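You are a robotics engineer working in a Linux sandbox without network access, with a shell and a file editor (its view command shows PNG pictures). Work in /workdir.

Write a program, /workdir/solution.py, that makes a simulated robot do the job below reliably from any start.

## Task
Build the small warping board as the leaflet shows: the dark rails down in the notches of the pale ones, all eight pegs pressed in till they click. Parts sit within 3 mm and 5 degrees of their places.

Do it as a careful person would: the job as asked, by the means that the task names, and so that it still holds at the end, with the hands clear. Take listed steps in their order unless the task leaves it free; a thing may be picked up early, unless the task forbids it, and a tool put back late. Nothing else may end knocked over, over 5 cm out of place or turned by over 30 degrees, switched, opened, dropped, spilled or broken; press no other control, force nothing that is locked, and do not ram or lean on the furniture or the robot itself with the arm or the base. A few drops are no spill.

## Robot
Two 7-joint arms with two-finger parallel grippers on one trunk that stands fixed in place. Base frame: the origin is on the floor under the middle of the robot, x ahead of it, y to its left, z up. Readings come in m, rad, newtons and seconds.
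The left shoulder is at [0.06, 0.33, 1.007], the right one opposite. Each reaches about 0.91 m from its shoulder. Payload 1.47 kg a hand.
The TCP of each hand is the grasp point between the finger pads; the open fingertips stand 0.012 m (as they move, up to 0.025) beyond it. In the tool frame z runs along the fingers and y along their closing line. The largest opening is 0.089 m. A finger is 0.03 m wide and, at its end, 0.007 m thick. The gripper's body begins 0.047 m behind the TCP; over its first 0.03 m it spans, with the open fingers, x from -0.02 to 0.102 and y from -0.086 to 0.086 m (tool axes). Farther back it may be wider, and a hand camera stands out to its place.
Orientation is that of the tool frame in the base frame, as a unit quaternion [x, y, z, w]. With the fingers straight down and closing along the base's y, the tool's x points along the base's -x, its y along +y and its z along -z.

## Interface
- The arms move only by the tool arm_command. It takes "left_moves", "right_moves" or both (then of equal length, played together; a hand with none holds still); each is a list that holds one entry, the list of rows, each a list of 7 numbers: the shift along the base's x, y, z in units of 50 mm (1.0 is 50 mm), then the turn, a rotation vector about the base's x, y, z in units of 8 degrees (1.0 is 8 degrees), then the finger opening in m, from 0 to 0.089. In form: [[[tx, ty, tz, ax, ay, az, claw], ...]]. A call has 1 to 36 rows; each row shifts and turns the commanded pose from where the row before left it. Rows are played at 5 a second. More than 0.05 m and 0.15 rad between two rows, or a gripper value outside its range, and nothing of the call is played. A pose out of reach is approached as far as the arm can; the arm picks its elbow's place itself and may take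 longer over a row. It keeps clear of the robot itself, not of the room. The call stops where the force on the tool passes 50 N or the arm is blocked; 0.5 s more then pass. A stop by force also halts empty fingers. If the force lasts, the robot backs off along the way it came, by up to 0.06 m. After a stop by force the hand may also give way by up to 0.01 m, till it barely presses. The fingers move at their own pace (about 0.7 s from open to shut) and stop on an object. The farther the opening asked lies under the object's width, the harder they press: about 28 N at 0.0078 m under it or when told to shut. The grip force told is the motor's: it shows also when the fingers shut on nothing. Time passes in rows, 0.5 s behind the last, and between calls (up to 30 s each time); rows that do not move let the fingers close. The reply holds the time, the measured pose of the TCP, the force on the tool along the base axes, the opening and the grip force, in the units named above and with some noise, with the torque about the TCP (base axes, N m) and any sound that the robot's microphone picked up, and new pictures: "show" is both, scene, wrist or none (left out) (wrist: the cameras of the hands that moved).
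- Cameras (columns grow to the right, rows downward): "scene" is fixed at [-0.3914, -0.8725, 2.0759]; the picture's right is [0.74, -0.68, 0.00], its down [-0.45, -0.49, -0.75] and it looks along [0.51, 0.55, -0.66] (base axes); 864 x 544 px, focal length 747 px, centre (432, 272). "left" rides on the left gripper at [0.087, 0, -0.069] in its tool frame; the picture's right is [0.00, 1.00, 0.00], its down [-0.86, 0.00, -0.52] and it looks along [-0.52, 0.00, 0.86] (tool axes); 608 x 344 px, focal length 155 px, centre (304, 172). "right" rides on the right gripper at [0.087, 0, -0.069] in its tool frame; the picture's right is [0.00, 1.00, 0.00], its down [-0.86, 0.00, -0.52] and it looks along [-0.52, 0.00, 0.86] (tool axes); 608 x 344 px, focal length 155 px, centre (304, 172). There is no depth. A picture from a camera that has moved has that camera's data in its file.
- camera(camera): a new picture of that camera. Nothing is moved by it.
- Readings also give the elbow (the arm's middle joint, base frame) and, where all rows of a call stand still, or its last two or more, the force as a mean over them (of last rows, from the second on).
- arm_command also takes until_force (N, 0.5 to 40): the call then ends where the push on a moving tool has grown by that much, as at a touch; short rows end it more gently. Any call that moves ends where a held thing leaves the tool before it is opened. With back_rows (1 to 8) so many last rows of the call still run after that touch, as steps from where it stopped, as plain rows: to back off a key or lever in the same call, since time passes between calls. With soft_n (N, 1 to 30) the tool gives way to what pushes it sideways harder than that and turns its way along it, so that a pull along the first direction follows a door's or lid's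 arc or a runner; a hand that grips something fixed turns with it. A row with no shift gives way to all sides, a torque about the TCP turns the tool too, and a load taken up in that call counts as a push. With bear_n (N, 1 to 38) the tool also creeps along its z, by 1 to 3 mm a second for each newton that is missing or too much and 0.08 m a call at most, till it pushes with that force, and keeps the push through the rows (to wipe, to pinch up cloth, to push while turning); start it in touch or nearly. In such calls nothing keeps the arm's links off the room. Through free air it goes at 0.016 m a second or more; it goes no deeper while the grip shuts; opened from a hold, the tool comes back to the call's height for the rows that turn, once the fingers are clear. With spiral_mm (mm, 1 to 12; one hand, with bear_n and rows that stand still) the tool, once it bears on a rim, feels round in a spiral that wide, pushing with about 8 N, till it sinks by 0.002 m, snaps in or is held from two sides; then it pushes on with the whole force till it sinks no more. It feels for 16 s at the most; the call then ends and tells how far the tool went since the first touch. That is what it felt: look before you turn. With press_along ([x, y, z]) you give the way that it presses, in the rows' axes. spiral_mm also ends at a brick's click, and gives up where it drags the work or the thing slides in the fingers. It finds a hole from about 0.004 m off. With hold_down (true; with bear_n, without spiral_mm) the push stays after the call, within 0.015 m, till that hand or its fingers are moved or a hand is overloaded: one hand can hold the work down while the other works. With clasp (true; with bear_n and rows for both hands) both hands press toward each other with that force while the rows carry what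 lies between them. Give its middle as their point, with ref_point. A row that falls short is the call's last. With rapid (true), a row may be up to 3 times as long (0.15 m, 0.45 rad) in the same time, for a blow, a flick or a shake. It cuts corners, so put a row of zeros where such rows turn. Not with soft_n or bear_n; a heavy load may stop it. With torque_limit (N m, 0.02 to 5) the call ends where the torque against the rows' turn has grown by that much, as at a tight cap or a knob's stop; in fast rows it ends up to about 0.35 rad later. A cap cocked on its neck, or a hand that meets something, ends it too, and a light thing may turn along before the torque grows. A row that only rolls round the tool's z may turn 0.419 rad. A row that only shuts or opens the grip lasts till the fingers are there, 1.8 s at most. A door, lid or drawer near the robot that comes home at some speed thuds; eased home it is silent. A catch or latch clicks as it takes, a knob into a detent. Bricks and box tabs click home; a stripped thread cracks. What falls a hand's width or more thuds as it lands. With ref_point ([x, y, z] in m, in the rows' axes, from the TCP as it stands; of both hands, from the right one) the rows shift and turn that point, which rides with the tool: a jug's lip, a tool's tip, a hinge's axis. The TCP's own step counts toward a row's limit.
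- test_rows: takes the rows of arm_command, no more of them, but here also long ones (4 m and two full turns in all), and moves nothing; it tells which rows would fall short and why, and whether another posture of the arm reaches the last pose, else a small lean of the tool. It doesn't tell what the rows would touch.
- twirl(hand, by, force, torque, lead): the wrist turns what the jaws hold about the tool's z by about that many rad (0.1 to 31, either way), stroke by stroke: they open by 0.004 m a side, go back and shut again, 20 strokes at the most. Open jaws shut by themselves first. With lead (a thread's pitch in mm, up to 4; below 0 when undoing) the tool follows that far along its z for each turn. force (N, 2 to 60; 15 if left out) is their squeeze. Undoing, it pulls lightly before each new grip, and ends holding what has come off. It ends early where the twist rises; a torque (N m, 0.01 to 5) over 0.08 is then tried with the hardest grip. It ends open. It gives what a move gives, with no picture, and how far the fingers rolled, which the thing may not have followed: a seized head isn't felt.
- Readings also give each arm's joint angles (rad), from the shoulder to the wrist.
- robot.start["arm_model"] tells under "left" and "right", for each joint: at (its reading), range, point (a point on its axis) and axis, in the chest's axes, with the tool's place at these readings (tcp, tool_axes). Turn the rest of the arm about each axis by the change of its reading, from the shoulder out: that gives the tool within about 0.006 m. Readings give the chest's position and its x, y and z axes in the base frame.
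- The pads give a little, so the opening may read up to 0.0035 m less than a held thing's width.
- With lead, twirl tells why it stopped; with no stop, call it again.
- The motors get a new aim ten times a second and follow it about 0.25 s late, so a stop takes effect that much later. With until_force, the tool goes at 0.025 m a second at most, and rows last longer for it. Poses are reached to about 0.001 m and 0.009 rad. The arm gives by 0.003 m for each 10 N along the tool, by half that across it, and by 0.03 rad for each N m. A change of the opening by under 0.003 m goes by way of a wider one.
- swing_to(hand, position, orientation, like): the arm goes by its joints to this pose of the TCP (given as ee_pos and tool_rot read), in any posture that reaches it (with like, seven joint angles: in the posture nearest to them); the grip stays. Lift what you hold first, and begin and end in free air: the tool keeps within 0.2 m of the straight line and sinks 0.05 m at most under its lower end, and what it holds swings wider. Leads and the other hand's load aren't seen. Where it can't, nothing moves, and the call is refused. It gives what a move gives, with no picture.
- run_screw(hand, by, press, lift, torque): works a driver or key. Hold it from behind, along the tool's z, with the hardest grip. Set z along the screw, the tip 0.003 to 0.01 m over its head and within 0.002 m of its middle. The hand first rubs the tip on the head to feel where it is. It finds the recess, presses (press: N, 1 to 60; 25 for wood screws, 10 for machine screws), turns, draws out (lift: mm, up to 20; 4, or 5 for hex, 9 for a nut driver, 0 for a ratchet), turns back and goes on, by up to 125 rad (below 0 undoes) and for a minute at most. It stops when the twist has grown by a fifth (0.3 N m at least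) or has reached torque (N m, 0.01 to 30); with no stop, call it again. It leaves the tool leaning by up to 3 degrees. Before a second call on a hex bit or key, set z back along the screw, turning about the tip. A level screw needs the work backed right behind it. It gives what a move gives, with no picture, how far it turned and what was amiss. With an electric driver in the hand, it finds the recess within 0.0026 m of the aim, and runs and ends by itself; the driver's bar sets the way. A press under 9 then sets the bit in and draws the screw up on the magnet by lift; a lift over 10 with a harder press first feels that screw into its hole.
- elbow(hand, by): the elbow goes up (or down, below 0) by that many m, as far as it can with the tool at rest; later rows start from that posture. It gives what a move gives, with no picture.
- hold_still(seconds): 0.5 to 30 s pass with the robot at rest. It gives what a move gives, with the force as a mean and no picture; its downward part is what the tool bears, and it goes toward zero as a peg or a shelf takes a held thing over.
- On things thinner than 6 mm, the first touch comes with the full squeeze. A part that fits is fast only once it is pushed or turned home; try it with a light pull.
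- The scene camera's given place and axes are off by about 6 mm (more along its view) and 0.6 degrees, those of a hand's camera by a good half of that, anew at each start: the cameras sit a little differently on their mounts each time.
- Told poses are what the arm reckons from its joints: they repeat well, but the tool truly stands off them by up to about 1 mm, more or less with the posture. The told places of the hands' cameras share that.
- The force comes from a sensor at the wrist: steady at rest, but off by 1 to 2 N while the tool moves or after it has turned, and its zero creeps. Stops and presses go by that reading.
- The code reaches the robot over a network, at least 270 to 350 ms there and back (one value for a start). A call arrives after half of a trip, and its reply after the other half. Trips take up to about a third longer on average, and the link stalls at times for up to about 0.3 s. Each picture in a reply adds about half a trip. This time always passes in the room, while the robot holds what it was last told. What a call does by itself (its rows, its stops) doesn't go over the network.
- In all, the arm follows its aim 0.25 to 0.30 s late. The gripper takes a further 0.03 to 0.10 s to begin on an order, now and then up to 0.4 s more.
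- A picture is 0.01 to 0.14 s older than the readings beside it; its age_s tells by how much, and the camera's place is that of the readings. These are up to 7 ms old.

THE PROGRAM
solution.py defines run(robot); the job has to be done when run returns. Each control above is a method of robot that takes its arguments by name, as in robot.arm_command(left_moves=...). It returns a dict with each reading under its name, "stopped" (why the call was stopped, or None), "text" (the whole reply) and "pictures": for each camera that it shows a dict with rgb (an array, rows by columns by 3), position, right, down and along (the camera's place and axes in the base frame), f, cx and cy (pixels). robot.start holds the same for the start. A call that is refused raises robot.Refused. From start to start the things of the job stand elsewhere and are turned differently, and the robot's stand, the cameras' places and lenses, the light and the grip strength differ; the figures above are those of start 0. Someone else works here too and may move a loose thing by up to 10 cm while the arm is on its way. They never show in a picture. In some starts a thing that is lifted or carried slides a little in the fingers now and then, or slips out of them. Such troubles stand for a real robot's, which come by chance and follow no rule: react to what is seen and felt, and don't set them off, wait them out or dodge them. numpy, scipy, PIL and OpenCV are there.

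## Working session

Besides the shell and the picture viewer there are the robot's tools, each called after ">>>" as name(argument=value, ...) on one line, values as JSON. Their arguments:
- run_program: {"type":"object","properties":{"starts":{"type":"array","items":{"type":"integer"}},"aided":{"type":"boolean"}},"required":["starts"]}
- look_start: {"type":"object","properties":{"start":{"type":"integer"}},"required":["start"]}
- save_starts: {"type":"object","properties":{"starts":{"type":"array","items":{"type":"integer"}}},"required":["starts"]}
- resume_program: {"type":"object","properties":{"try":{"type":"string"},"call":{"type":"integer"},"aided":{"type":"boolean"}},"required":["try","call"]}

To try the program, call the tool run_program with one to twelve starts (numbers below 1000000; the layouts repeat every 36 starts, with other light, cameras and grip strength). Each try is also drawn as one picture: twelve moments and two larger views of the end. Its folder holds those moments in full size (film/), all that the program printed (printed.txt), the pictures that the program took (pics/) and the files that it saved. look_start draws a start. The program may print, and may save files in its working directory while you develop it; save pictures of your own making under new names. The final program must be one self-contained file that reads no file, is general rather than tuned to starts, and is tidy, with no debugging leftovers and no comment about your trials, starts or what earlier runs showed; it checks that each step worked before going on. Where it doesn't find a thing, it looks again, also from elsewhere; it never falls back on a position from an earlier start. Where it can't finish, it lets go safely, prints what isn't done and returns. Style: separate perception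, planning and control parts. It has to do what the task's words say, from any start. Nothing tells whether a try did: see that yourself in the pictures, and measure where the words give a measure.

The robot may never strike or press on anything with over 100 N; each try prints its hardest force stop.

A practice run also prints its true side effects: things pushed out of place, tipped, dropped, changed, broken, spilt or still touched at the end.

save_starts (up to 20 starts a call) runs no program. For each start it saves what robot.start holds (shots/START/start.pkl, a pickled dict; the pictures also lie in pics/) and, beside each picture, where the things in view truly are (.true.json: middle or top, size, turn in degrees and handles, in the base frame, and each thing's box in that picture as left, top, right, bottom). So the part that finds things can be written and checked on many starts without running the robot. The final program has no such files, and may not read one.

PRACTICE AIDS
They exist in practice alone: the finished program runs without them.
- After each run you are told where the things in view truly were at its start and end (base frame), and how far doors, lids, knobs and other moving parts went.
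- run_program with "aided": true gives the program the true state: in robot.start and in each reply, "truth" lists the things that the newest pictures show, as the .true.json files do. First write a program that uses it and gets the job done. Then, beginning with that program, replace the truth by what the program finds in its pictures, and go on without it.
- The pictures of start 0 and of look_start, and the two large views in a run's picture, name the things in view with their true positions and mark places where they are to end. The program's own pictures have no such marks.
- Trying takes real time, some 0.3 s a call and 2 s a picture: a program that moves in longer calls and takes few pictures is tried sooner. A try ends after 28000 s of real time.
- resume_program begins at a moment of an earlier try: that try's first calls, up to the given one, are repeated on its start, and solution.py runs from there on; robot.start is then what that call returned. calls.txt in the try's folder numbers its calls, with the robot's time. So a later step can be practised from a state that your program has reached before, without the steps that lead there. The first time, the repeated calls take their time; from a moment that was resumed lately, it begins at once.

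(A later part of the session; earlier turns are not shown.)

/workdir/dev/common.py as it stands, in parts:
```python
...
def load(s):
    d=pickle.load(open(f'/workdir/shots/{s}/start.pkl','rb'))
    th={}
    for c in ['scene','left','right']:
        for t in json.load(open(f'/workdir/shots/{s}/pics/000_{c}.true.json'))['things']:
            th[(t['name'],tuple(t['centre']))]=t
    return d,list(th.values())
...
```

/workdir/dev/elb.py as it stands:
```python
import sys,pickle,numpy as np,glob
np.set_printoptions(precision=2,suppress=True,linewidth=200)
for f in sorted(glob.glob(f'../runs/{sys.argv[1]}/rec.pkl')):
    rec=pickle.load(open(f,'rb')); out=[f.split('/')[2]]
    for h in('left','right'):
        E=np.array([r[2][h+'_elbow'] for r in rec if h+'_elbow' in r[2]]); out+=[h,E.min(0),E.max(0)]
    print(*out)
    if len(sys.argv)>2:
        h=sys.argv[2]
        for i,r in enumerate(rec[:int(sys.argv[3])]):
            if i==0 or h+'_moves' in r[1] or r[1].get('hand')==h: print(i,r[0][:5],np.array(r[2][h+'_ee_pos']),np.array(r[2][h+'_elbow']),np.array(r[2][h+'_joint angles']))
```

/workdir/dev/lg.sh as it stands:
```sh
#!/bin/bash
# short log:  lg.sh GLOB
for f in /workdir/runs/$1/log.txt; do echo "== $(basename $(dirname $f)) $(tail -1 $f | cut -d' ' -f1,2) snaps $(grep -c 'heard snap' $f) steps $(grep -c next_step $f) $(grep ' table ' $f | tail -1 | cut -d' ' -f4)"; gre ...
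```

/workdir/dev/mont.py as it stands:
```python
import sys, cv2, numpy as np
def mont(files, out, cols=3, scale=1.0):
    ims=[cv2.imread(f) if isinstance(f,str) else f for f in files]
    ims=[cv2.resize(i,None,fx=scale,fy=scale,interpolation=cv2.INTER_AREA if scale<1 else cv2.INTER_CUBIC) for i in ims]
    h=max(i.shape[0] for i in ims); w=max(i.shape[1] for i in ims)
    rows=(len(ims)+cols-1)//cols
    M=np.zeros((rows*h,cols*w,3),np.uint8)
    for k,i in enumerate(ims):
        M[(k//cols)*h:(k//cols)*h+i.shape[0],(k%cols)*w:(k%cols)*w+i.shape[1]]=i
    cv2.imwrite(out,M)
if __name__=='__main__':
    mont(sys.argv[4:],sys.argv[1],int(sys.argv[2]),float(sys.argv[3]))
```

>>> run_program(starts=[1,3,6,7,11,25], aided=true)

```text
start 1: the program ran to its end; ended at 454 s after 177 calls; force stops 0; side effects: none; picture: runs/013_start1/film.png
truly, at the start (base frame, m): long pale rail middle [0.585, -0.136, 0.75], turned 104.0 degrees; long pale rail middle [0.734, -0.068, 0.75], turned -85.0 degrees; short dark rail middle [0.694, -0.374, 0.75], turned 15.0 degrees; short dark rail middle [0.721, -0.461, 0.75], turned 177.0 degrees; board peg middle [0.584, 0.273, 0.793], turned -161.0 degrees; board peg middle [0.6, 0.226, 0.793], turned -161.0 degrees; board peg middle [0.617, 0.179, 0.793], turned -161.0 degrees; board peg middle [0.633, 0.132, 0.793], turned -161.0 degrees; board peg middle [0.64, 0.293, 0.793], turned -161.0 degrees; board peg middle [0.657, 0.246, 0.793], turned -161.0 degrees; board peg middle [0.673, 0.199, 0.793], turned -161.0 degrees; board peg middle [0.69, 0.152, 0.793], turned -161.0 degrees; door lever middle [0.339, 0.622, 1.021], turned to -0.0 degrees (shut 0.0, open 40.0); door middle [0.05, 0.622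, 0.999], turned to 0.0 degrees (shut 0.0, open 100.0)
truly, at the end (base frame, m): long pale rail middle [0.588, -0.078, 0.75], turned 94.0 degrees; long pale rail middle [0.732, -0.069, 0.75], turned -86.0 degrees; short dark rail middle [0.668, -0.187, 0.75], turned 4.0 degrees; short dark rail middle [0.652, 0.04, 0.75], turned -176.0 degrees; board peg middle [0.73, -0.031, 0.788], turned 166.0 degrees; board peg middle [0.734, -0.107, 0.789], turned 134.0 degrees; board peg middle [0.724, 0.044, 0.79], turned -145.0 degrees; board peg middle [0.74, -0.183, 0.789], turned 148.0 degrees; board peg middle [0.586, -0.041, 0.789], turned 168.0 degrees; board peg middle [0.591, -0.116, 0.789], turned -145.0 degrees; board peg middle [0.581, 0.035, 0.79], turned -154.0 degrees; board peg middle [0.596, -0.192, 0.789], turned -153.0 degrees; peg stand middle [0.637, 0.213, 0.752], turned -70.0 degrees; door lever middle [0.339, 0.622, 1.021], turned to -0.0 degrees (shut 0.0, open 40.0)
truly, parts that move: door lever turns from 0 (shut) to 40 (open) degrees: -0 at the start, -0 to -0 on the way, -0 at the end; door turns from 0 (shut) to 100 (open) degrees: 0 at the start, 0 to 0 on the way, 0 at the end
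Done: the rails are joined, and all eight pegs have clicked.

start 3: the program ran to its end; ended at 577 s after 224 calls; force stops 0; side effects: none; picture: runs/013_start3/film.png
truly, at the start (base frame, m): long pale rail middle [0.619, -0.002, 0.75], turned 89.0 degrees; long pale rail middle [0.749, -0.027, 0.75], turned -75.0 degrees; short dark rail middle [0.556, -0.239, 0.75], turned -91.0 degrees; short dark rail middle [0.79, -0.31, 0.75], turned 82.0 degrees; board peg middle [0.653, 0.357, 0.793], turned 159.0 degrees; board peg middle [0.636, 0.31, 0.793], turned 159.0 degrees; board peg middle [0.618, 0.263, 0.793], turned 159.0 degrees; board peg middle [0.601, 0.216, 0.793], turned 159.0 degrees; board peg middle [0.709, 0.336, 0.793], turned 159.0 degrees; board peg middle [0.692, 0.289, 0.793], turned 159.0 degrees; board peg middle [0.674, 0.242, 0.793], turned 159.0 degrees; board peg middle [0.657, 0.195, 0.793], turned 159.0 degrees; peg stand middle [0.655, 0.276, 0.752], turned -111.0 degrees; leaflet middle [0.936, 0.187, 0.873], turned -90.0 degrees
truly, at the end (base frame, m): long pale rail middle [0.579, -0.059, 0.75], turned 90.0 degrees; long pale rail middle [0.723, -0.06, 0.75], turned -90.0 degrees; short dark rail middle [0.65, -0.174, 0.75], turned 180.0 degrees; short dark rail middle [0.651, 0.054, 0.75], turned 0.0 degrees; board peg middle [0.724, -0.023, 0.789], turned 128.0 degrees; board peg middle [0.723, -0.099, 0.789], turned 115.0 degrees; board peg middle [0.724, 0.054, 0.789], turned 120.0 degrees; board peg middle [0.723, -0.174, 0.789], turned 128.0 degrees; board peg middle [0.579, -0.022, 0.789], turned 125.0 degrees; board peg middle [0.579, -0.097, 0.789], turned 100.0 degrees; board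 peg middle [0.58, 0.054, 0.789], turned 116.0 degrees; board peg middle [0.579, -0.173, 0.789], turned 91.0 degrees; peg stand middle [0.655, 0.276, 0.752], turned -111.0 degrees; door lever middle [0.339, 0.722, 1.021], turned to -0.0 degrees (shut 0.0, open 40.0)
truly, parts that move: door lever turns from 0 (shut) to 40 (open) degrees: -0 at the start, -0 to -0 on the way, -0 at the end
Taking stock: a pale rail is not where it was.
Done: the rails are joined, and all eight pegs have clicked.

start 6: the program ran to its end; ended at 877 s after 323 calls; force stops 0; side effects: none; picture: runs/013_start6/film.png
truly, at the start (base frame, m): long pale rail middle [0.625, -0.082, 0.75], turned 74.0 degrees; long pale rail middle [0.752, -0.136, 0.75], turned 97.0 degrees; short dark rail middle [0.679, -0.355, 0.75], turned -12.0 degrees; short dark rail middle [0.674, -0.477, 0.75], turned -7.0 degrees; board peg middle [0.632, 0.246, 0.793], turned -146.0 degrees; board peg middle [0.66, 0.205, 0.793], turned -146.0 degrees; board peg middle [0.688, 0.163, 0.793], turned -146.0 degrees; board peg middle [0.717, 0.122, 0.793], turned -146.0 degrees; board peg middle [0.682, 0.28, 0.793], turned -146.0 degrees; board peg middle [0.71, 0.238, 0.793], turned -146.0 degrees; board peg middle [0.738, 0.197, 0.793], turned -146.0 degrees; board peg middle [0.766, 0.156, 0.793], turned -146.0 degrees; peg stand middle [0.699, 0.201, 0.752], turned -56.0 degrees
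truly, at the end (base frame, m): long pale rail middle [0.583, -0.101, 0.75], turned 92.0 degrees; long pale rail middle [0.726, -0.096, 0.75], turned 92.0 degrees; short dark rail middle [0.65, 0.015, 0.75], turned -178.0 degrees; short dark rail middle [0.659, -0.212, 0.75], turned 2.0 degrees; board peg middle [0.728, -0.133, 0.789], turned 179.0 degrees; board peg middle [0.723, 0.018, 0.789], turned -151.0 degrees; board peg middle [0.731, -0.21, 0.789], turned 160.0 degrees; board peg middle [0.587, -0.215, 0.79], turned -140.0 degrees; board peg middle [0.726, -0.058, 0.789], turned 176.0 degrees; board peg middle [0.581, -0.063, 0.789], turned -152.0 degrees; board peg middle [0.584, -0.139, 0.788], turned -168.0 degrees; board peg middle [0.578, 0.013, 0.789], turned -156.0 degrees; door lever middle [0.339, 0.622, 1.021], turned to -0.0 degrees (shut 0.0, open 40.0); peg stand middle [0.699, 0.201, 0.752], turned -56.0 degrees
truly, parts that move: door lever turns from 0 (shut) to 40 (open) degrees: -0 at the start, -0 to -0 on the way, -0 at the end; door turns from 0 (shut) to 100 (open) degrees: 0 at the start, 0 to 0 on the way, 0 at the end
Taking stock: a part slipped out of the right hand.
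Taking stock: a pale rail is not where it was.
Taking stock: a part slipped out of the right hand.
Taking stock: a dark rail is not where it was.
Done: the rails are joined, and all eight pegs have clicked.

start 7: the program ran to its end; ended at 471 s after 186 calls; force stops 0; side effects: none; picture: runs/013_start7/film.png
truly, at the start (base frame, m): long pale rail middle [0.591, 0.103, 0.75], turned 68.0 degrees; long pale rail middle [0.766, 0.231, 0.75], turned 96.0 degrees; short dark rail middle [0.646, -0.124, 0.75], turned 9.0 degrees; short dark rail middle [0.726, -0.279, 0.75], turned 4.0 degrees; board peg middle [0.637, 0.481, 0.793], turned 146.0 degrees; board peg middle [0.61, 0.44, 0.793], turned 146.0 degrees; board peg middle [0.582, 0.398, 0.793], turned 146.0 degrees; board peg middle [0.555, 0.356, 0.793], turned 146.0 degrees; board peg middle [0.687, 0.448, 0.793], turned 146.0 degrees; board peg middle [0.66, 0.406, 0.793], turned 146.0 degrees; board peg middle [0.632, 0.365, 0.793], turned 146.0 degrees; board peg middle [0.605, 0.323, 0.793], turned 146.0 degrees; peg stand middle [0.621, 0.402, 0.752], turned -124.0 degrees
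truly, at the end (base frame, m): long pale rail middle [0.585, 0.1, 0.75], turned 91.0 degrees; long pale rail middle [0.729, 0.101, 0.75], turned 91.0 degrees; short dark rail middle [0.658, -0.013, 0.75], turned 0.0 degrees; short dark rail middle [0.655, 0.215, 0.75], turned 0.0 degrees; board peg middle [0.585, 0.138, 0.789], turned 111.0 degrees; board peg middle [0.586, 0.062, 0.789], turned 108.0 degrees; board peg middle [0.584, 0.214, 0.789], turned 129.0 degrees; board peg middle [0.586, -0.014, 0.789], turned 110.0 degrees; board peg middle [0.729, 0.138, 0.789], turned 120.0 degrees; board peg middle [0.729, 0.063, 0.789], turned 118.0 degrees; board peg middle [0.728, 0.215, 0.789], turned 134.0 degrees; board peg middle [0.73, -0.013, 0.789], turned 108.0 degrees; peg stand middle [0.621, 0.402, 0.752], turned -124.0 degrees
Done: the rails are joined, and all eight pegs have clicked.

start 11: the program ran to its end; ended at 555 s after 209 calls; force stops 0; side effects: none; picture: runs/013_start11/film.png
truly, at the start (base frame, m): long pale rail middle [0.656, -0.046, 0.75], turned 163.0 degrees; long pale rail middle [0.693, 0.271, 0.75], turned 84.0 degrees; short dark rail middle [0.666, -0.162, 0.75], turned 3.0 degrees; short dark rail middle [0.819, -0.276, 0.75], turned 164.0 degrees; board peg middle [0.538, 0.322, 0.793], turned -172.0 degrees; board peg middle [0.545, 0.273, 0.793], turned -172.0 degrees; board peg middle [0.552, 0.223, 0.793], turned -172.0 degrees; board peg middle [0.559, 0.174, 0.793], turned -172.0 degrees; board peg middle [0.597, 0.331, 0.793], turned -172.0 degrees; board peg middle [0.604, 0.281, 0.793], turned -172.0 degrees; board peg middle [0.611, 0.232, 0.793], turned -172.0 degrees; board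 peg middle [0.618, 0.182, 0.793], turned -172.0 degrees; peg stand middle [0.578, 0.252, 0.752], turned -82.0 degrees
truly, at the end (base frame, m): long pale rail middle [0.573, -0.061, 0.75], turned 89.0 degrees; long pale rail middle [0.717, -0.064, 0.75], turned 89.0 degrees; short dark rail middle [0.644, -0.176, 0.75], turned -1.0 degrees; short dark rail middle [0.647, 0.052, 0.75], turned 179.0 degrees; board peg middle [0.718, -0.026, 0.79], turned 159.0 degrees; board peg middle [0.717, -0.102, 0.788], turned 112.0 degrees; board peg middle [0.575, 0.053, 0.789], turned -153.0 degrees; board peg middle [0.716, -0.178, 0.789], turned 156.0 degrees; board peg middle [0.574, -0.023, 0.789], turned 155.0 degrees; board peg middle [0.573, -0.099, 0.789], turned -145.0 degrees; board peg middle [0.719, 0.05, 0.789], turned -137.0 degrees; board peg middle [0.572, -0.175, 0.789], turned -154.0 degrees; peg stand middle [0.578, 0.252, 0.752], turned -82.0 degrees
Done: the rails are joined, and all eight pegs have clicked.

start 25: the program ran to its end; ended at 714 s after 290 calls; force stops 0; side effects: none; picture: runs/013_start25/film.png
truly, at the start (base frame, m): long pale rail middle [0.571, 0.063, 0.75], turned -85.0 degrees; long pale rail middle [0.754, 0.12, 0.75], turned -85.0 degrees; short dark rail middle [0.56, -0.232, 0.75], turned 95.0 degrees; short dark rail middle [0.82, -0.263, 0.75], turned 4.0 degrees; board peg middle [0.584, 0.465, 0.793], turned -174.0 degrees; board peg middle [0.589, 0.416, 0.793], turned -174.0 degrees; board peg middle [0.594, 0.366, 0.793], turned -174.0 degrees; board peg middle [0.599, 0.316, 0.793], turned -174.0 degrees; board peg middle [0.644, 0.471, 0.793], turned -174.0 degrees;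 board peg middle [0.649, 0.421, 0.793], turned -174.0 degrees; board peg middle [0.654, 0.372, 0.793], turned -174.0 degrees; board peg middle [0.659, 0.322, 0.793], turned -174.0 degrees; peg stand middle [0.621, 0.394, 0.752], turned -84.0 degrees; leaflet middle [0.931, 0.275, 0.873], turned -90.0 degrees
truly, at the end (base frame, m): long pale rail middle [0.563, 0.062, 0.75], turned -84.0 degrees; long pale rail middle [0.707, 0.076, 0.75], turned -84.0 degrees; short dark rail middle [0.647, -0.045, 0.75], turned 6.0 degrees; short dark rail middle [0.623, 0.182, 0.75], turned 6.0 degrees; board peg middle [0.56, 0.099, 0.788], turned 146.0 degrees; board peg middle [0.568, 0.024, 0.789], turned 114.0 degrees; board peg middle [0.552, 0.175, 0.789], turned 119.0 degrees; board peg middle [0.575, -0.052, 0.788], turned 63.0 degrees; board peg middle [0.703, 0.114, 0.79], turned 151.0 degrees; board peg middle [0.711, 0.038, 0.789], turned 123.0 degrees; board peg middle [0.695, 0.19, 0.789], turned 120.0 degrees; board peg middle [0.719, -0.037, 0.789], turned 122.0 degrees; peg stand middle [0.622, 0.393, 0.752], turned -84.0 degrees
Taking stock: a part slipped out of the right hand.
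Taking stock: a part slipped out of the right hand.
Taking stock: a part slipped out of the left hand.
Done: the rails are joined, and all eight pegs have clicked.
```

```bash
cd /workdir/dev; ./lg.sh '013*'; python3 elb.py '013*'
```

```text
== 013_start1 [177 453.9] snaps 8 steps 13 0.7382
== 013_start11 [209 554.9] snaps 8 steps 15 0.7396
== 013_start25 [290 714.2] snaps 8 steps 19 0.7388
[46 129.0] STOPPED stopped in row 7 (right hand): the held thing left the tool; the commanded pose is now the measured one
[46 129.0] SETBACK a part slipped out of the right hand
[58 157.3] STOPPED stopped in row 12 (right hand): the held thing left the tool; the commanded pose is now the measured one
[58 157.3] SETBACK a part slipped out of the right hand
[108 285.7] STOPPED stopped in row 16 (left hand): the held thing left the tool; the commanded pose is now the measured one
[108 285.7] SETBACK a part slipped out of the left hand
== 013_start3 [224 576.5] snaps 8 steps 17 0.7402
[28 91.9] SETBACK a pale rail is not where it was
== 013_start6 [323 876.6] snaps 8 steps 20 0.7398
[44 118.8] STOPPED stopped in row 8 (right hand): the held thing left the tool; the commanded pose is now the measured one
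[44 118.8] SETBACK a part slipped out of the right hand
[99 293.2] SETBACK a pale rail is not where it was
[123 351.6] SETBACK a part slipped out of the right hand
[178 506.2] SETBACK a dark rail is not where it was
== 013_start7 [186 470.9] snaps 8 steps 14 0.7404
013_start1 left [-0.09  0.14  1.11] [0.31 0.42 1.3 ] right [-0.09 -0.49  1.14] [ 0.31 -0.17  1.3 ]
013_start11 left [-0.09  0.15  1.05] [0.34 0.41 1.3 ] right [-0.09 -0.46  1.08] [ 0.34 -0.17  1.3 ]
013_start25 left [-0.09  0.23  1.08] [0.34 0.51 1.3 ] right [-0.09 -0.41  1.09] [ 0.33 -0.08  1.3 ]
013_start3 left [-0.09  0.17  1.07] [0.34 0.44 1.3 ] right [-0.09 -0.41  1.11] [ 0.34 -0.1   1.3 ]
013_start6 left [-0.09  0.12  1.12] [0.31 0.46 1.3 ] right [-0.09 -0.46  1.07] [ 0.35 -0.17  1.3 ]
013_start7 left [-0.09  0.23  1.1 ] [0.34 0.37 1.3 ] right [-0.09 -0.43  1.05] [ 0.31 -0.09  1.3 ]
```

```bash
cd /workdir/runs; f() { cut -c1-210 $1/log.txt | grep -v "elbow\|pales:" | awk -v a=$2 -v b=$3 '{n=substr($1,2)+0} n>=a&&n<=b'; }; f 013_start3 26 40; echo; f 013_start6 40 52; echo ...; f 013_start6 76 130
```

```text
[28 91.9]   track 0.2s pa0/206 pa94/157 da100/19 da90/101 gone [pale[748.8 -26.6 750.2]y-74.9]
[28 91.9] SETBACK a pale rail is not where it was
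[28 91.9] TAKE STOCK
[32 101.0]   track 0.4s pa3/371 pa91/362 da90/285 da86/333 st96/249 pe100/90 pe75/90 pe100/69 pe85/55 pe100/68 pe88/61 pe91/56 pe95/71 gone [pale[748.8 -26.6 750.2]y-74.9]
[32 101.0] search 1.0s True pale[773.5  34.8 750.2]y-77.3 in None err [ 0.5 -0.2  0.2]
[32 101.0]   level_off pale [0.1 0.1]
[32 101.0]   track 0.5s pa98/368 pa90/362 da90/285 da86/333 st96/249 pe100/90 pe73/90 pe100/69 pe83/55 pe100/68 pe88/61 pe91/56 pe94/71 gone 
[32 101.0] next_step 0.3s Carry(pale[773.6  34.9 750.2]y-77.3 left [-28.5   0.   20.5]y0l30 [721.  -60.  750.2]y-90.0 False)
[34 109.4]   track 0.2s pa96/206 pa96/218 da67/67 gone 
[36 114.2]   feel False off [ 0.5 -0.2 -0.2] F [0.1 0.3 0.2]
[38 119.2]   track 0.2s pa*91/151 pa98/161 da98/57 da100/90 gone 
[38 119.2]   load moved pale [0.6 0.1 0.5] deg [-0.   0.2  0. ] in tool [14.5 -0.1 31.9] err [0.7 0.6 0.9] seen True
[40 123.4]   feel False off [-0.3 -0.1  0.5] F [-0.5  0.   0.3]

[40 109.1]   track 0.2s pa97/227 pa92/209 gone 
[42 113.8]   feel False off [-0.4  0.5  0. ] F [-0.1  0.1 -0.3]
[44 118.8] STOPPED stopped in row 8 (right hand): the held thing left the tool; the commanded pose is now the measured one
[44 118.8] SETBACK a part slipped out of the right hand
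[46 122.2] TAKE STOCK
[51 131.7]   track 0.3s pa89/360 da99/331 da98/205 st92/251 pe82/112 pe94/95 pe89/97 pe95/96 pe94/84 pe96/101 pe97/91 pe97/110 gone 
[51 131.7] search 1.0s True pale[723.2 -96.3 750.1]y-86.4 in None err [1.2 0.7 0.1]
[51 131.7]   level_off pale [0.5 0.2]
[51 131.7]   track 0.5s pa99/366 pa89/360 da98/331 da98/205 st92/251 pe82/112 pe93/95 pe90/97 pe95/96 pe91/84 pe97/101 pe96/91 pe97/110 gone 
[51 131.7] next_step 0.1s Carry(pale[577.7 -98.7 749.8]y90.0 left [ 0.   0.  16.3]y-180l0 [ 579.6 -105.3  749.8]y93.6 True)
...
[76 190.2]   push off [ 0.5 -1.3 -0. ] z 782.6 F [ 0.   0.1 -0.7]
[77 191.8]   feel True off [ 0.  -0.7 12.2] F [-0.4  0.2  0.2]
[78 196.6]   push off [ 0.8 -0.3  2.9] z 775.2 F [-0.4  0.1  4.7]
[79 201.4]   push off [ 0.8 -0.3  2.9] z 775.2 F [-0.3 -0.1  4.6]
[80 207.4]   push off [ 0.1 -0.1  2.5] z 774.3 F [-0.9 -0.7  5.1]
[81 213.9]   push off [-0.3 -0.8  2.3] z 774.1 F [-0.7 -0.6  4.6]
[83 223.0]   push off [ 1.3 -0.5  4. ] z 771.8 F [ 0.  -0.4  6.4]
[85 235.3]   push off [ 3.  -0.1  7.6] z 771.4 F [-1.2 -0.5 11.5]
[86 237.8]   track 0.2s pa93/144 pa98/176 da*84/112 da100/89 gone 
[86 237.8]   load moved dark [0.4 0.1 0.9] deg [0.  4.  0.2] in tool [-0.3 -0.1 15. ] err [ 0.8 -0.1  0.4] seen True
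[88 241.3]   feel True off [-0.1 -0.2 22.1] F [ 0.2  0.5 -0.5]
[89 246.1]   push off [-0.3 -0.4 -0. ] z 781.4 F [-0.   0.5 -0.7]
[90 247.7]   feel True off [ 0.2 -0.2 12. ] F [-0.4 -0.2  0.3]
[91 252.6]   push off [0.2 0.2 3.1] z 774.4 F [ 0.9 -0.4  4. ]
[92 257.4]   push off [-0.3  0.4  2.8] z 774.1 F [-1.5 -0.6  4.8]
[93 263.5]   push off [-0.7  0.4  3.1] z 773.9 F [-0.4  0.3  4.9]
[94 270.0]   push off [-0.4  0.2  2.7] z 773.5 F [-1.  -0.2  5. ]
[96 279.1]   push off [-0.1  0.8  4. ] z 770.8 F [-1.   0.   6.4]
[98 290.7]   push off [1.1 0.8 7.6] z 770.4 F [-0.3 -0.5  9.3]
[99 293.2]   track 0.3s pa92/218 pa0/174 da*68/94 da100/93 gone [pale[ 582.4 -107.4  749.8]y91.1]
[99 293.2]   load moved dark [-0.1  0.   0.4] deg [ 0.   3.4 -0.1] in tool [-0.3 -0.1 14.7] err [ 1.  -0.3  0.2] seen True
[99 293.2] SETBACK a pale rail is not where it was
[101 298.6]   feel True off [ 0.2  0.3 23.4] F [ 0.   0.  -0.7]
[103 301.7] TAKE STOCK
[107 309.3]   track 0.4s pa100/365 pa0/360 da96/204 st92/253 pe88/112 pe96/95 pe90/97 pe97/96 pe79/84 pe92/101 pe91/91 pe95/109 gone [pale[ 582.4 -107.4  749.8]y91.1]
[107 309.3] search 0.7s True dark[ 680.8 -355.1  759.9]y-11.7 in None err [ 1.8 -0.1 -0.1]
[107 309.3]   level_off dark [13.9  6.5]
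[107 309.3]   track 0.4s pa100/365 da85/270 da96/204 st92/252 pe87/112 pe95/95 pe91/97 pe97/96 pe80/84 pe92/101 pe91/91 pe95/109 gone 
[107 309.3] search 0.9s True pale[ 625.  -226.2  749.1]y77.9 in None err [ 2.   0.8 -0.9]
[107 309.3]   level_off pale [-1.1  0.1]
[107 309.3]   level_off dark [14.   6.6]
[107 309.3]   track 0.4s pa100/365 pa88/304 da93/270 da96/204 st92/252 pe87/112 pe95/95 pe91/97 pe97/96 pe82/84 pe92/101 pe91/91 pe95/109 gone 
[107 309.3] next_step 0.6s Carry(dark[ 680.8 -355.2  760. ]y-11.7 right [-1.8  0.  19.3]y0l15 [545.  186.6 749.8]y90.0 False)
[109 317.8]   level_off dark [13.9  7.1]
[109 317.8]   track 0.2s pa95/206 pa86/163 da91/170 da97/155 st93/108 pe100/31 pe94/18 pe100/33 pe94/18 pe92/27 pe100/39 pe89/28 pe100/34 gone 
[111 322.3]   feel False off [-0.1 -0.2 -0.3] F [-0.1 -0.1 -0.2]
[113 330.2]   track 0.2s pa96/25 da*85/94 st81/152 pe70/49 pe100/13 pe60/48 pe100/26 pe91/47 pe94/34 pe72/11 gone 
[113 330.2]   load moved dark [-1.1 -1.  -0.2] deg [ 0.1 -0.2 -0.3] in tool [-4.2  0.7 19. ] err [-0.2  0.2 -0.1] seen True
[115 334.2]   feel False off [0.5 0.4 0.6] F [-0.1  0.2 -0.3]
[118 338.5]   level_off dark [0.1 1.4]
[118 338.5]   track 0.2s pa83/6 da95/170 st60/121 pe68/52 pe97/39 pe92/40 pe100/26 pe88/43 pe81/22 pe92/13 pe81/27 gone 
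[118 338.5] next_step 0.2s Carry(pale[ 623.9 -225.8  749.8]y77.8 right [ 0.   0.  16.3]y0l0 [ 575.2 -105.6  749.8]y93.5 True)
[119 342.7]   track 0.2s pa99/124 pa89/218 da23/13 gone 
[121 347.1]   feel False off [ 0.2  0.1 -0.2] F [-0.1 -0.2  0.3]
[123 351.6] SETBACK a part slipped out of the right hand
[125 355.1] TAKE STOCK
[129 363.6]   track 0.3s pa99/365 da93/346 da97/207 st92/251 pe93/112 pe97/95 pe90/97 pe97/96 pe83/84 pe96/102 pe93/91 pe96/111 gone 
[129 363.6] search 0.8s True pale[ 579.9 -103.6  750. ]y93.7 in None err [0.9 1.4 0. ]
[129 363.6]   level_off pale [0.3 0.4]
[129 363.6]   track 0.4s pa99/365 pa85/360 da93/346 da97/207 st91/251 pe93/112 pe97/95 pe90/97 pe97/96 pe85/84 pe97/102 pe93/91 pe96/111 gone 
[129 363.6] next_step 0.1s Carry(pale[ 580.  -103.6  749.8]y93.7 left [ 0.   0.  16.3]y-180l0 [ 575.6 -105.5  749.8]y93.5 True)
```

```bash
cd /workdir/dev; export OMP_NUM_THREADS=1 OPENBLAS_NUM_THREADS=1; cat > f.sh <<'E'
#!/bin/bash
cut -c1-${W:-200} /workdir/runs/$1/log.txt | grep -v "${X:-elbow}" | awk -v a=$2 -v b=$3 '{n=substr($1,2)+0} n>=a&&n<=b'
E
chmod +x f.sh; ./f.sh 013_start6 52 76; python3 - <<'E'
import pickle,numpy as np
rec=pickle.load(open('/workdir/runs/013_start6/rec.pkl','rb'))
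for i in range(60,104):
    r=rec[i][2]
    if r.get('truth') and r['pictures']:
        T=r['truth']; T=T.get('things',T) if isinstance(T,dict) else T
        print(i,[(t['name'][:7],t['centre'],t.get('turn')or t.get('yaw_deg') or [v for k,v in t.items() if 'turn' in k]) for t in T if 'rail' in t['name']][:3])
E
OPT="dict(crop=(120,0,490,270),k=2,cols=2)" TAIL=0 python3 replay.py 013_start6 67 73 86 99 >/dev/null
```

```text
[54 141.2]   track 0.2s pa88/213 pa94/216 gone 
[54 141.2]   pales: shear -5.90 spacing -5.61 8.89
[56 145.8]   feel False off [-0.3  0.2 -1.1] F [0.1 0.1 0.2]
[58 149.6]   track 0.3s pa77/226 pa*86/131 gone 
[58 149.6]   load moved pale [0.3 0.2 0.3] deg [-0.1 -0.2  0.1] in tool [-0.3 -0.2 15.3] err [ 0.  -0.6  0.3] seen True
[60 153.6]   feel False off [-0.3 -0.2 -0.2] F [ 0.1 -0.1 -1. ]
[64 160.2]   settle 4 [[ 0.5 -0.3  0.2] [-0.3 -0.4  0.1]]
[67 164.6]   level_off pale [0.5 0.2]
[67 164.6]   track 0.3s pa84/222 pa92/224 gone 
[67 164.6]   pales: shear 0.72 spacing 0.08 -0.50
[67 164.6] next_step 0.1s Carry(dark[ 680.7 -354.4  749.8]y-11.7 right [ 0.   0.  16.3]y0l0 [ 658.1 -216.3  749.8]y3.8 True)
[69 172.5]   track 0.2s pa79/197 pa91/123 da100/170 da79/148 gone 
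[69 172.5]   pales: shear 0.72 spacing 0.08 -0.50
[71 176.9]   feel False off [ 0.3  0.2 -0.7] F [0.1 0.  0.3]
[73 182.0]   track 0.2s pa91/137 pa98/177 da*88/125 da100/91 gone 
[73 182.0]   load moved dark [-0.2  0.1 -0.1] deg [-0.  -0.2  0.1] in tool [-0.6  0.  15.9] err [ 0.5 -0.1  0.3] seen True
[73 182.0]   pales: shear 0.30 spacing -0.27 -0.75
[75 185.4]   feel True off [ 0.3  0.8 22.5] F [-0.2  0.3  0.2]
[76 190.2]   push off [ 0.5 -1.3 -0. ] z 782.6 F [ 0.   0.1 -0.7]
67 [('long pa', [0.579, -0.106, 0.75], []), ('long pa', [0.722, -0.097, 0.75], []), ('short d', [0.679, -0.355, 0.75], [])]
69 [('long pa', [0.579, -0.106, 0.75], []), ('long pa', [0.722, -0.097, 0.75], []), ('short d', [0.679, -0.355, 0.75], [])]
73 [('long pa', [0.579, -0.106, 0.75], []), ('long pa', [0.722, -0.097, 0.75], []), ('short d', [0.628, -0.218, 0.794], [])]
86 [('long pa', [0.582, -0.108, 0.75], []), ('long pa', [0.721, -0.098, 0.75], []), ('short d', [0.628, -0.218, 0.795], [])]
99 [('long pa', [0.537, -0.111, 0.778], []), ('long pa', [0.718, -0.098, 0.75], []), ('short d', [0.625, -0.218, 0.795], [])]
100 [('long pa', [0.623, -0.227, 0.766], []), ('long pa', [0.718, -0.098, 0.75], []), ('short d', [0.679, -0.354, 0.79], [])]
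```

View /workdir/dev/a.png

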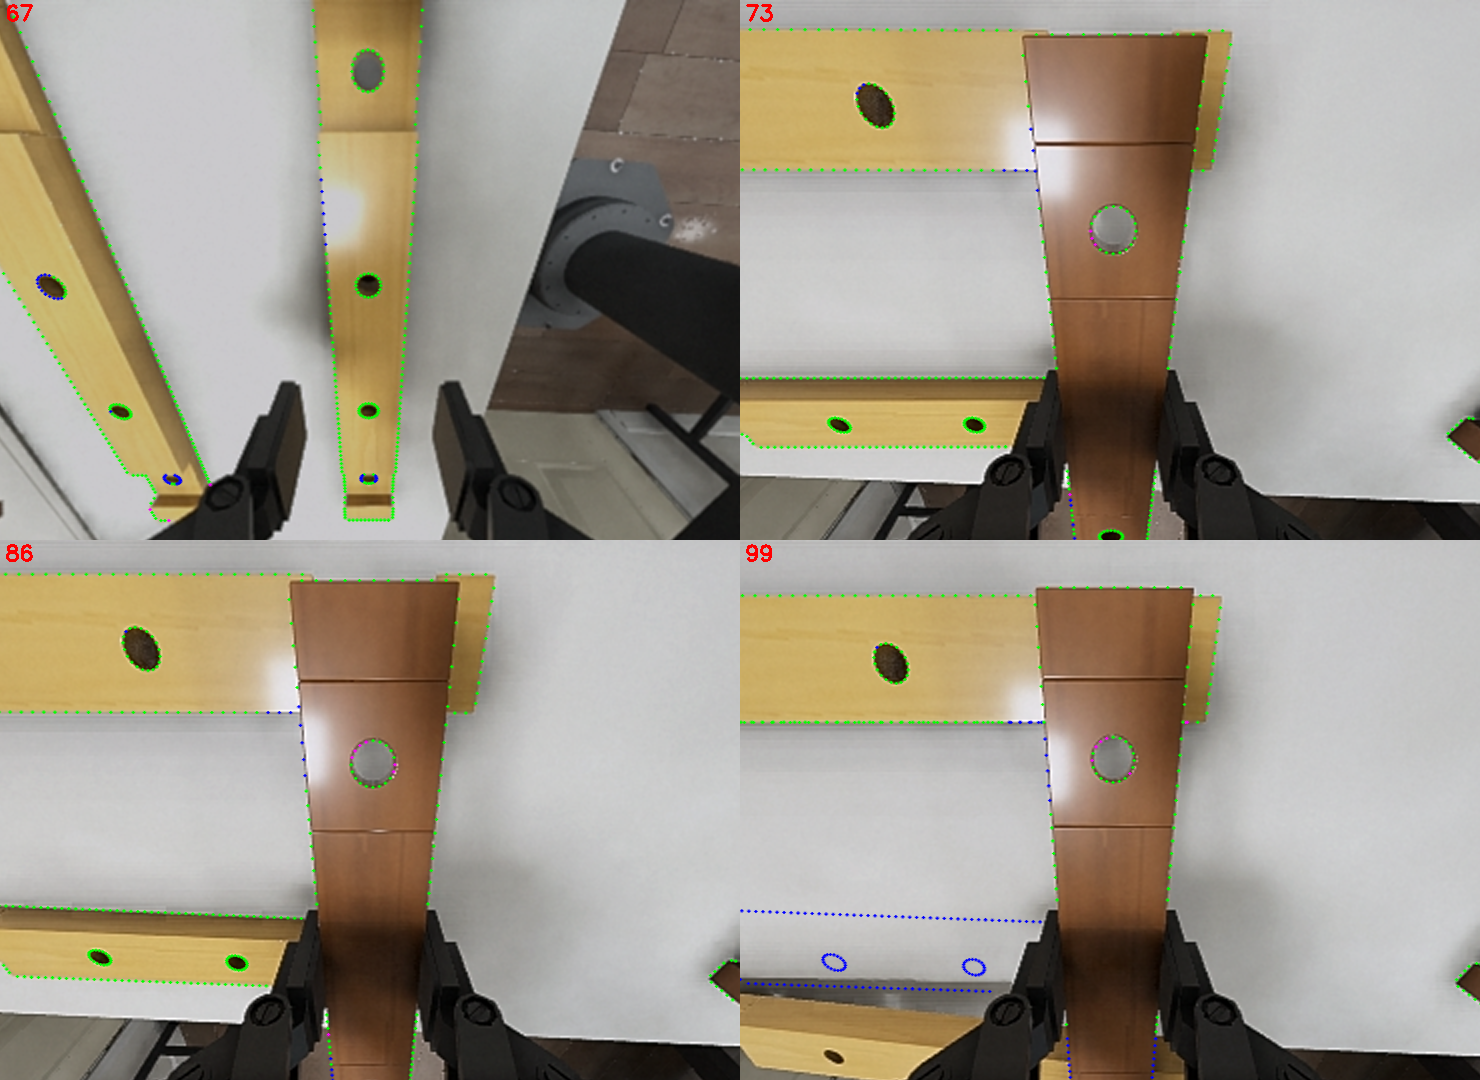

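```bash
cd /workdir/dev; W=150 X="elbow\|level_off" ./f.sh 013_start6 145 200 | grep -v "track" | head -50; for s in 1 3 7 11 25; do echo "== $s"; awk '/next_step.*Carry\(dark.*True/{p=1} /next_step.*Insert/{p=0} p' ../runs/013_start$s/log.txt | grep "feel True\|push off" | awk '{ if ($3=="feel") {sub(/.*off \[/,""); sub(/\].*/,""); printf "F%s ",$3} else printf "w "}'; echo; done
```

```text
[145 396.0]   pales: shear -0.23 spacing -1.27 -0.24
[145 396.0] next_step 0.1s Carry(dark[544.9 188.  749.8]y90.3 left [ 0.   0.  16.3]y-180l0 [640.3  11.6 749.8]y-176.6 True)
[146 399.5]   pales: shear -0.23 spacing -1.27 -0.24
[148 404.0]   feel False off [-0.4 -0.3  0.6] F [-0.1  0.  -0.1]
[150 410.8]   load moved dark [ 0.3  0.1 -0.2] deg [ 0.  -0.   0.1] in tool [-0.5 -0.2 17.2] err [ 0.5  0.2 -0.2] seen True
[150 410.8]   pales: shear -0.75 spacing -1.42 -0.52
[152 414.8]   feel True off [ 0.6  0.4 11.8] F [ 0.2 -0.5 -0.7]
[153 419.7]   push off [ 0.4 -0.7  2.9] z 776.2 F [-0.9  0.2  3.9]
[154 424.6]   push off [-0.3  0.3 -0.3] z 773.0 F [-0.   0.4 -0.8]
[155 426.4]   feel True off [-0.4 -0.3  2.1] F [-0.1  0.2 -0.1]
[156 428.5]   push off [ 0.1 -0.2  0.1] z 767.1 F [ 0.2 -0.1  0.9]
[159 432.9]   pales: shear -0.36 spacing 0.03 -0.35
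[159 432.9] next_step 0.0s Carry(dark[ 676.9 -477.4  749.8]y-6.4 right [25.   0.  16.3]y0l0 [ 652.7 -216.   749.8]y3.1 True)
[161 440.7]   pales: shear -0.36 spacing 0.03 -0.35
[163 445.3]   feel False off [0.5 0.2 0.9] F [ 0.3  0.  -0.1]
[165 450.6]   load moved dark [-0.1  0.2  0.5] deg [-0.   0.4 -0. ] in tool [-25.3  -0.   16.6] err [ 0.7  0.1 -0.5] seen True
[165 450.6]   pales: shear 0.13 spacing 0.40 -0.46
[167 454.1]   feel True off [ 1.2  0.6 21.1] F [0.1 0.1 0.4]
[168 459.1]   push off [-0.5 -1.   0.3] z 782.4 F [-0.1  0.3 -0.7]
[169 460.7]   feel True off [-0.2 -0.7 11.6] F [ 0.  -0.4  0.1]
[170 465.5]   push off [0.  0.2 3.3] z 775.9 F [-0.9 -0.2  4.9]
[171 470.4]   push off [0.2 0.2 3.3] z 775.9 F [-1.2 -0.4  5. ]
[172 476.5]   push off [0.5 0.2 3.7] z 775.8 F [-2.2 -0.4  6.7]
[173 482.9]   push off [ 1.2 -0.1  3.7] z 775.8 F [-1.3  0.3  6.4]
[175 492.0]   push off [2.4 0.3 7.2] z 775.3 F [-1.7 -0.3 10. ]
[177 503.7]   push off [ 2.1 -0.3  7.1] z 771.2 F [-1.5 -0.4  9.7]
[178 506.2]   load moved dark [0. 0. 0.] deg [0. 0. 0.] in tool [-25.3  -0.   16.6] err [-0.6  0.2 -0.9] seen False
[178 506.2]   pales: shear -0.96 spacing 0.31 3.23
[178 506.2] SETBACK a dark rail is not where it was
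[180 513.5]   feel True off [0.4 0.3 5. ] F [-0.1  0.  -0.1]
[182 516.6] TAKE STOCK
[187 525.5]   pales: shear -1.08 spacing 0.52 4.16
[187 525.5] search 1.2s True dark[ 677.1 -477.9  749.4]y-6.1 in None err [ 2.1  0.1 -0.6]
[187 525.5]   pales: shear -1.08 spacing 0.57 4.30
[187 525.5] next_step 0.0s Carry(dark[ 677.1 -478.2  749.8]y-6.1 right [23.2  0.  19.3]y0l15 [ 656.5 -215.   749.8]y3.8 True)
[189 533.6]   pales: shear -1.08 spacing 0.57 4.30
[191 538.0]   feel False off [-0.5 -0.5 -0. ] F [-0.1  0.   0.1]
[193 543.6]   load moved dark [ 0.  -0.6 -0.5] deg [ 0.  -0.  -0.2] in tool [-27.    0.1  13.2] err [ 1.5 -0.1  0.2] seen True
[193 543.6]   pales: shear -1.25 spacing 0.32 3.93
[195 547.8]   feel True off [-0.3  0.  11.8] F [0.5 0.2 0.2]
[196 552.6]   push off [ 0.2 -0.1  3.4] z 779.1 F [-0.3  0.5  4.5]
[197 557.5]   push off [ 0.1 -0.2  3.3] z 779.0 F [0.4 0.2 4.2]
[198 563.5]   push off [-0.7 -0.7 -0.2] z 775.0 F [ 0.4 -0.8 -0.6]
[199 564.9]   feel False off [-0.4 -0.3  2. ] F [-0.3 -0.4  2.3]
[200 567.0]   push off [-1.3 -0.2 -0. ] z 769.4 F [-0.3  0.   1.6]
== 1
F11.8 w w F2.1 w F12.1 w F2.6 w 
== 3
F9.5 w w F8.3 w F10.7 w w 
== 7
F12.2 w F2.2 w F22.7 w F11.5 w F2.7 w 
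== 11
F21.9 w F11.6 w w w w F1.9 w F12. w F1.9 w 
== 25
F12.3 w F2.4 w F15.5 w F8.5 w w w w w 
```

```bash
cd /workdir/dev; for s in 3 25; do echo "== $s"; awk '/next_step.*Carry\(dark.*True/{p=1} /next_step.*Insert/{p=0} p' ../runs/013_start$s/log.txt | grep -v "elbow\|track\|level_off" | cut -c1-150; done; grep -h next_step ../runs/013_start25/log.txt | head -7 | cut -c1-150
```

```text
== 3
[68 187.2] next_step 0.0s Carry(dark[ 620.1 -250.1  750.2]y0.2 right [ 0.   0.  16.3]y0l0 [ 649.3 -173.8  750.2]y-0.1 True)
[71 196.2]   pales: shear -0.06 spacing -0.66 -0.23
[73 200.8]   feel False off [-0.1  0.6  0.4] F [-0.1  0.  -0.1]
[75 205.1]   load moved dark [-0.5  0.4 -0.6] deg [ 0.  -0.5  0.1] in tool [-0.4  0.  17.5] err [ 0.3 -0.2 -0.8] seen True
[75 205.1]   pales: shear -0.45 spacing -0.74 0.01
[77 209.2]   feel True off [-0.1 -0.2  9.5] F [-0.1 -0.1 -0.6]
[78 214.1]   push off [-0.  -0.4  1. ] z 772.7 F [ 0.1 -0.4 -0.6]
[79 215.7]   feel False off [0.9 0.1 2.2] F [0.8 0.  1.4]
[80 217.9]   push off [-0.  -0.5  0.2] z 767.9 F [-0.   0.1 -0.3]
[83 222.7]   pales: shear 0.13 spacing 0.19 0.31
[83 222.7] next_step 0.3s Drag(dark[ 790.5 -310.8  750.2]y81.5 right [ 0.4 -2.3 38.1]y-80l25 [-40.   0.   0.])
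[85 227.5]   pales: shear -0.08 spacing 0.17 0.48
[87 231.6]   feel True off [ 1.1 -0.5  8.3] F [0.1 0.  0.3]
[88 234.9]   push off [2.2 0.1 4. ] z 788.6 F [ 0.9 -0.1  4.2]
[89 236.8] TAKE STOCK
[94 246.3]   pales: shear -0.17 spacing 0.25 0.39
[94 246.3] search 0.7s True dark[ 755.7 -310.5  750.1]y76.0 in None err [-0.3 -0.5  0.1]
[94 246.3]   pales: shear -0.14 spacing 0.33 0.46
[94 246.3] next_step 0.0s Carry(dark[ 755.9 -310.5  750.2]y76.1 right [-1.8  0.  19.3]y0l15 [649.8  54.4 750.2]y-0.2 True)
[97 255.3]   pales: shear -0.38 spacing 0.73 0.44
[99 260.2]   feel False off [ 0.5  0.2 -0.3] F [-0.1  0.  -0.2]
[101 267.4]   load moved dark [-0.3 -0.6 -0.2] deg [ 0.  -0.2 -0. ] in tool [-4.   0.1 18.9] err [0.3 0.6 0.3] seen True
[101 267.4]   pales: shear -0.17 spacing 0.05 0.45
[103 271.6]   feel True off [ 0.7 -0.4 10.7] F [-0.2  0.  -0.4]
[104 276.5]   push off [-0.8 -0.2 -0.3] z 774.3 F [-0.1  0.3 -0.6]
[105 278.0]   feel False off [-0.3 -0.5  1.7] F [ 0.2 -0.1  1.5]
[106 280.2]   push off [-1.1  0.1  0.4] z 769.8 F [-0.4 -0.1  0.4]
[109 284.7]   pales: shear -0.95 spacing 0.26 0.24
== 25
[39 110.5] next_step 0.1s Carry(dark[ 561.2 -231.7  748.8]y-84.6 right [ 0.   0.  16.3]y-180l0 [654.2 -42.9 748.8]y-175.2 True)
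[42 120.0]   pales: shear 0.03 spacing 0.09 0.40
[44 124.6]   feel False off [-0.3 -0.6 -0.4] F [-0.4  0.4  0.6]
[46 129.0] STOPPED stopped in row 7 (right hand): the held thing left the tool; the commanded pose is now the measured one
[46 129.0] SETBACK a part slipped out of the right hand
[48 132.4] TAKE STOCK
[52 140.2]   pales: shear 0.20 spacing 0.12 0.39
[52 140.2] search 0.7s True dark[ 559.2 -231.1  748.8]y-84.5 in None err [ 1.2  0.9 -1.2]
[52 140.2]   pales: shear 0.18 spacing 0.15 0.40
[52 140.2] next_step 0.1s Carry(dark[ 559.  -231.1  748.8]y-84.5 right [ 0.   0.  16.3]y-180l0 [654.  -43.7 748.8]y-175.3 True)
[54 148.2]   pales: shear 0.18 spacing 0.15 0.40
[56 152.7]   feel False off [-0.  -1.  -0.7] F [ 0.3 -0.3  0.3]
[58 157.3] STOPPED stopped in row 12 (right hand): the held thing left the tool; the commanded pose is now the measured one
[58 157.3] SETBACK a part slipped out of the right hand
[60 160.8] TAKE STOCK
[65 169.3]   pales: shear 0.12 spacing 0.19 0.48
[65 169.3] search 0.7s True dark[ 524.7 -195.7  749.2]y-107.2 in None err [ 0.7  0.3 -0.8]
[65 169.3]   pales: shear 0.11 spacing 0.23 0.48
[65 169.3] next_step 0.1s Carry(dark[ 524.6 -195.7  748.8]y-107.2 right [ 1.8  0.  19.3]y-180l15 [653.9 -43.8 748.8]y-175.2 True)
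[68 177.9]   pales: shear 1.03 spacing 0.98 0.86
[70 182.4]   feel False off [-0.1 -0.2  0.5] F [-0.5  0.  -0.3]
[72 188.5]   load moved dark [ 0.9 -1.4 -3.2] deg [ 0.   0.4 -0.1] in tool [-4.6 -1.1 22.6] err [ 0.4  0.4 -0.4] seen True
[72 188.5]   pales: shear 0.30 spacing 0.49 0.84
[74 192.6]   feel True off [ 0.9 -0.7 12.3] F [-0.1 -0.1  0.4]
[75 197.6]   push off [-0.6  1.8 -0.4] z 778.2 F [ 0.2 -0.1 -0.5]
[76 199.2]   feel True off [-0.1  1.3  2.4] F [-0.3 -0.3  0.4]
[77 201.3]   push off [0.1 0.2 0.2] z 772.0 F [0.4 0.9 0.8]
[80 205.6]   pales: shear -0.15 spacing 0.11 0.41
[80 205.6] next_step 0.0s Carry(dark[ 820.2 -264.   748.8]y4.0 right [-3.5  0.  20.5]y0l30 [633.2 183.2 748.8]y5.1 True)
[82 210.5]   pales: shear -0.15 spacing 0.11 0.41
[84 214.9]   feel False off [1.1 0.1 0.2] F [-0.4  0.   0.1]
[86 222.3]   load moved dark [ 0.1  0.9 -5.9] deg [-0.  -1.8  0.2] in tool [-10.9  -0.9  24.5] err [ 0.3  0.5 -0.8] seen True
[86 222.3]   pales: shear 0.12 spacing 0.58 0.54
[88 226.2]   feel True off [ 2.3  0.4 15.5] F [-0.3  0.3  0.9]
[89 231.2]   push off [-1.5 -0.7 -0.4] z 785.1 F [ 0.   0.1 -0.3]
[90 232.7]   feel True off [-0.9 -0.2  8.5] F [-0.7  0.1  0.2]
[91 237.8]   push off [-0.6 -0.2  3.5] z 782.0 F [-1.1 -0.1  3.7]
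[92 242.6]   push off [-0.8  0.1  3.5] z 782.0 F [-0.1  0.4  3.4]
[93 248.6]   push off [-0.9  0.1  3.9] z 781.9 F [-0.4 -0.1  4.3]
[94 255.1]   push off [-1.4 -0.1  0.5] z 778.5 F [-0.3 -0.5  0.1]
[95 256.3]   feel False off [-1.5  0.   1.8] F [ 0.1 -0.1  2.4]
[96 258.4]   push off [-1.8 -0.3 -0.1] z 775.4 F [0.6 0.1 0.8]
[99 262.8]   pales: shear -0.05 spacing 0.91 0.63
[27 79.5] next_step 0.2s Carry(pale[755.5 120.4 748.8]y-84.5 left [-1.8  0.  19.3]y0l15 [715.8  75.9 748.8]y-85.2 True)
[39 110.5] next_step 0.1s Carry(dark[ 561.2 -231.7  748.8]y-84.6 right [ 0.   0.  16.3]y-180l0 [654.2 -42.9 748.8]y-175.2 True)
[52 140.2] next_step 0.1s Carry(dark[ 559.  -231.1  748.8]y-84.5 right [ 0.   0.  16.3]y-180l0 [654.  -43.7 748.8]y-175.3 True)
[65 169.3] next_step 0.1s Carry(dark[ 524.6 -195.7  748.8]y-107.2 right [ 1.8  0.  19.3]y-180l15 [653.9 -43.8 748.8]y-175.2 True)
[80 205.6] next_step 0.0s Carry(dark[ 820.2 -264.   748.8]y4.0 right [-3.5  0.  20.5]y0l30 [633.2 183.2 748.8]y5.1 True)
[99 262.8] next_step 0.1s Insert(peg[599.7 316.9 745.8]ax[ 0.  0. 10.] left [ 1.  -1.2 80.8]y131l15 Hole(dark[652.4 -44.4 748.8]y-174.9 0.0720 0))
[120 310.8] next_step 1.5s Carry(peg[620.7  59.8 747.3]ax[ 6.1 -7.9 -0. ] right [17.8  0.  64.5]y90.0 [ 688.2 -121.   747.3]y0.0 False)
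```

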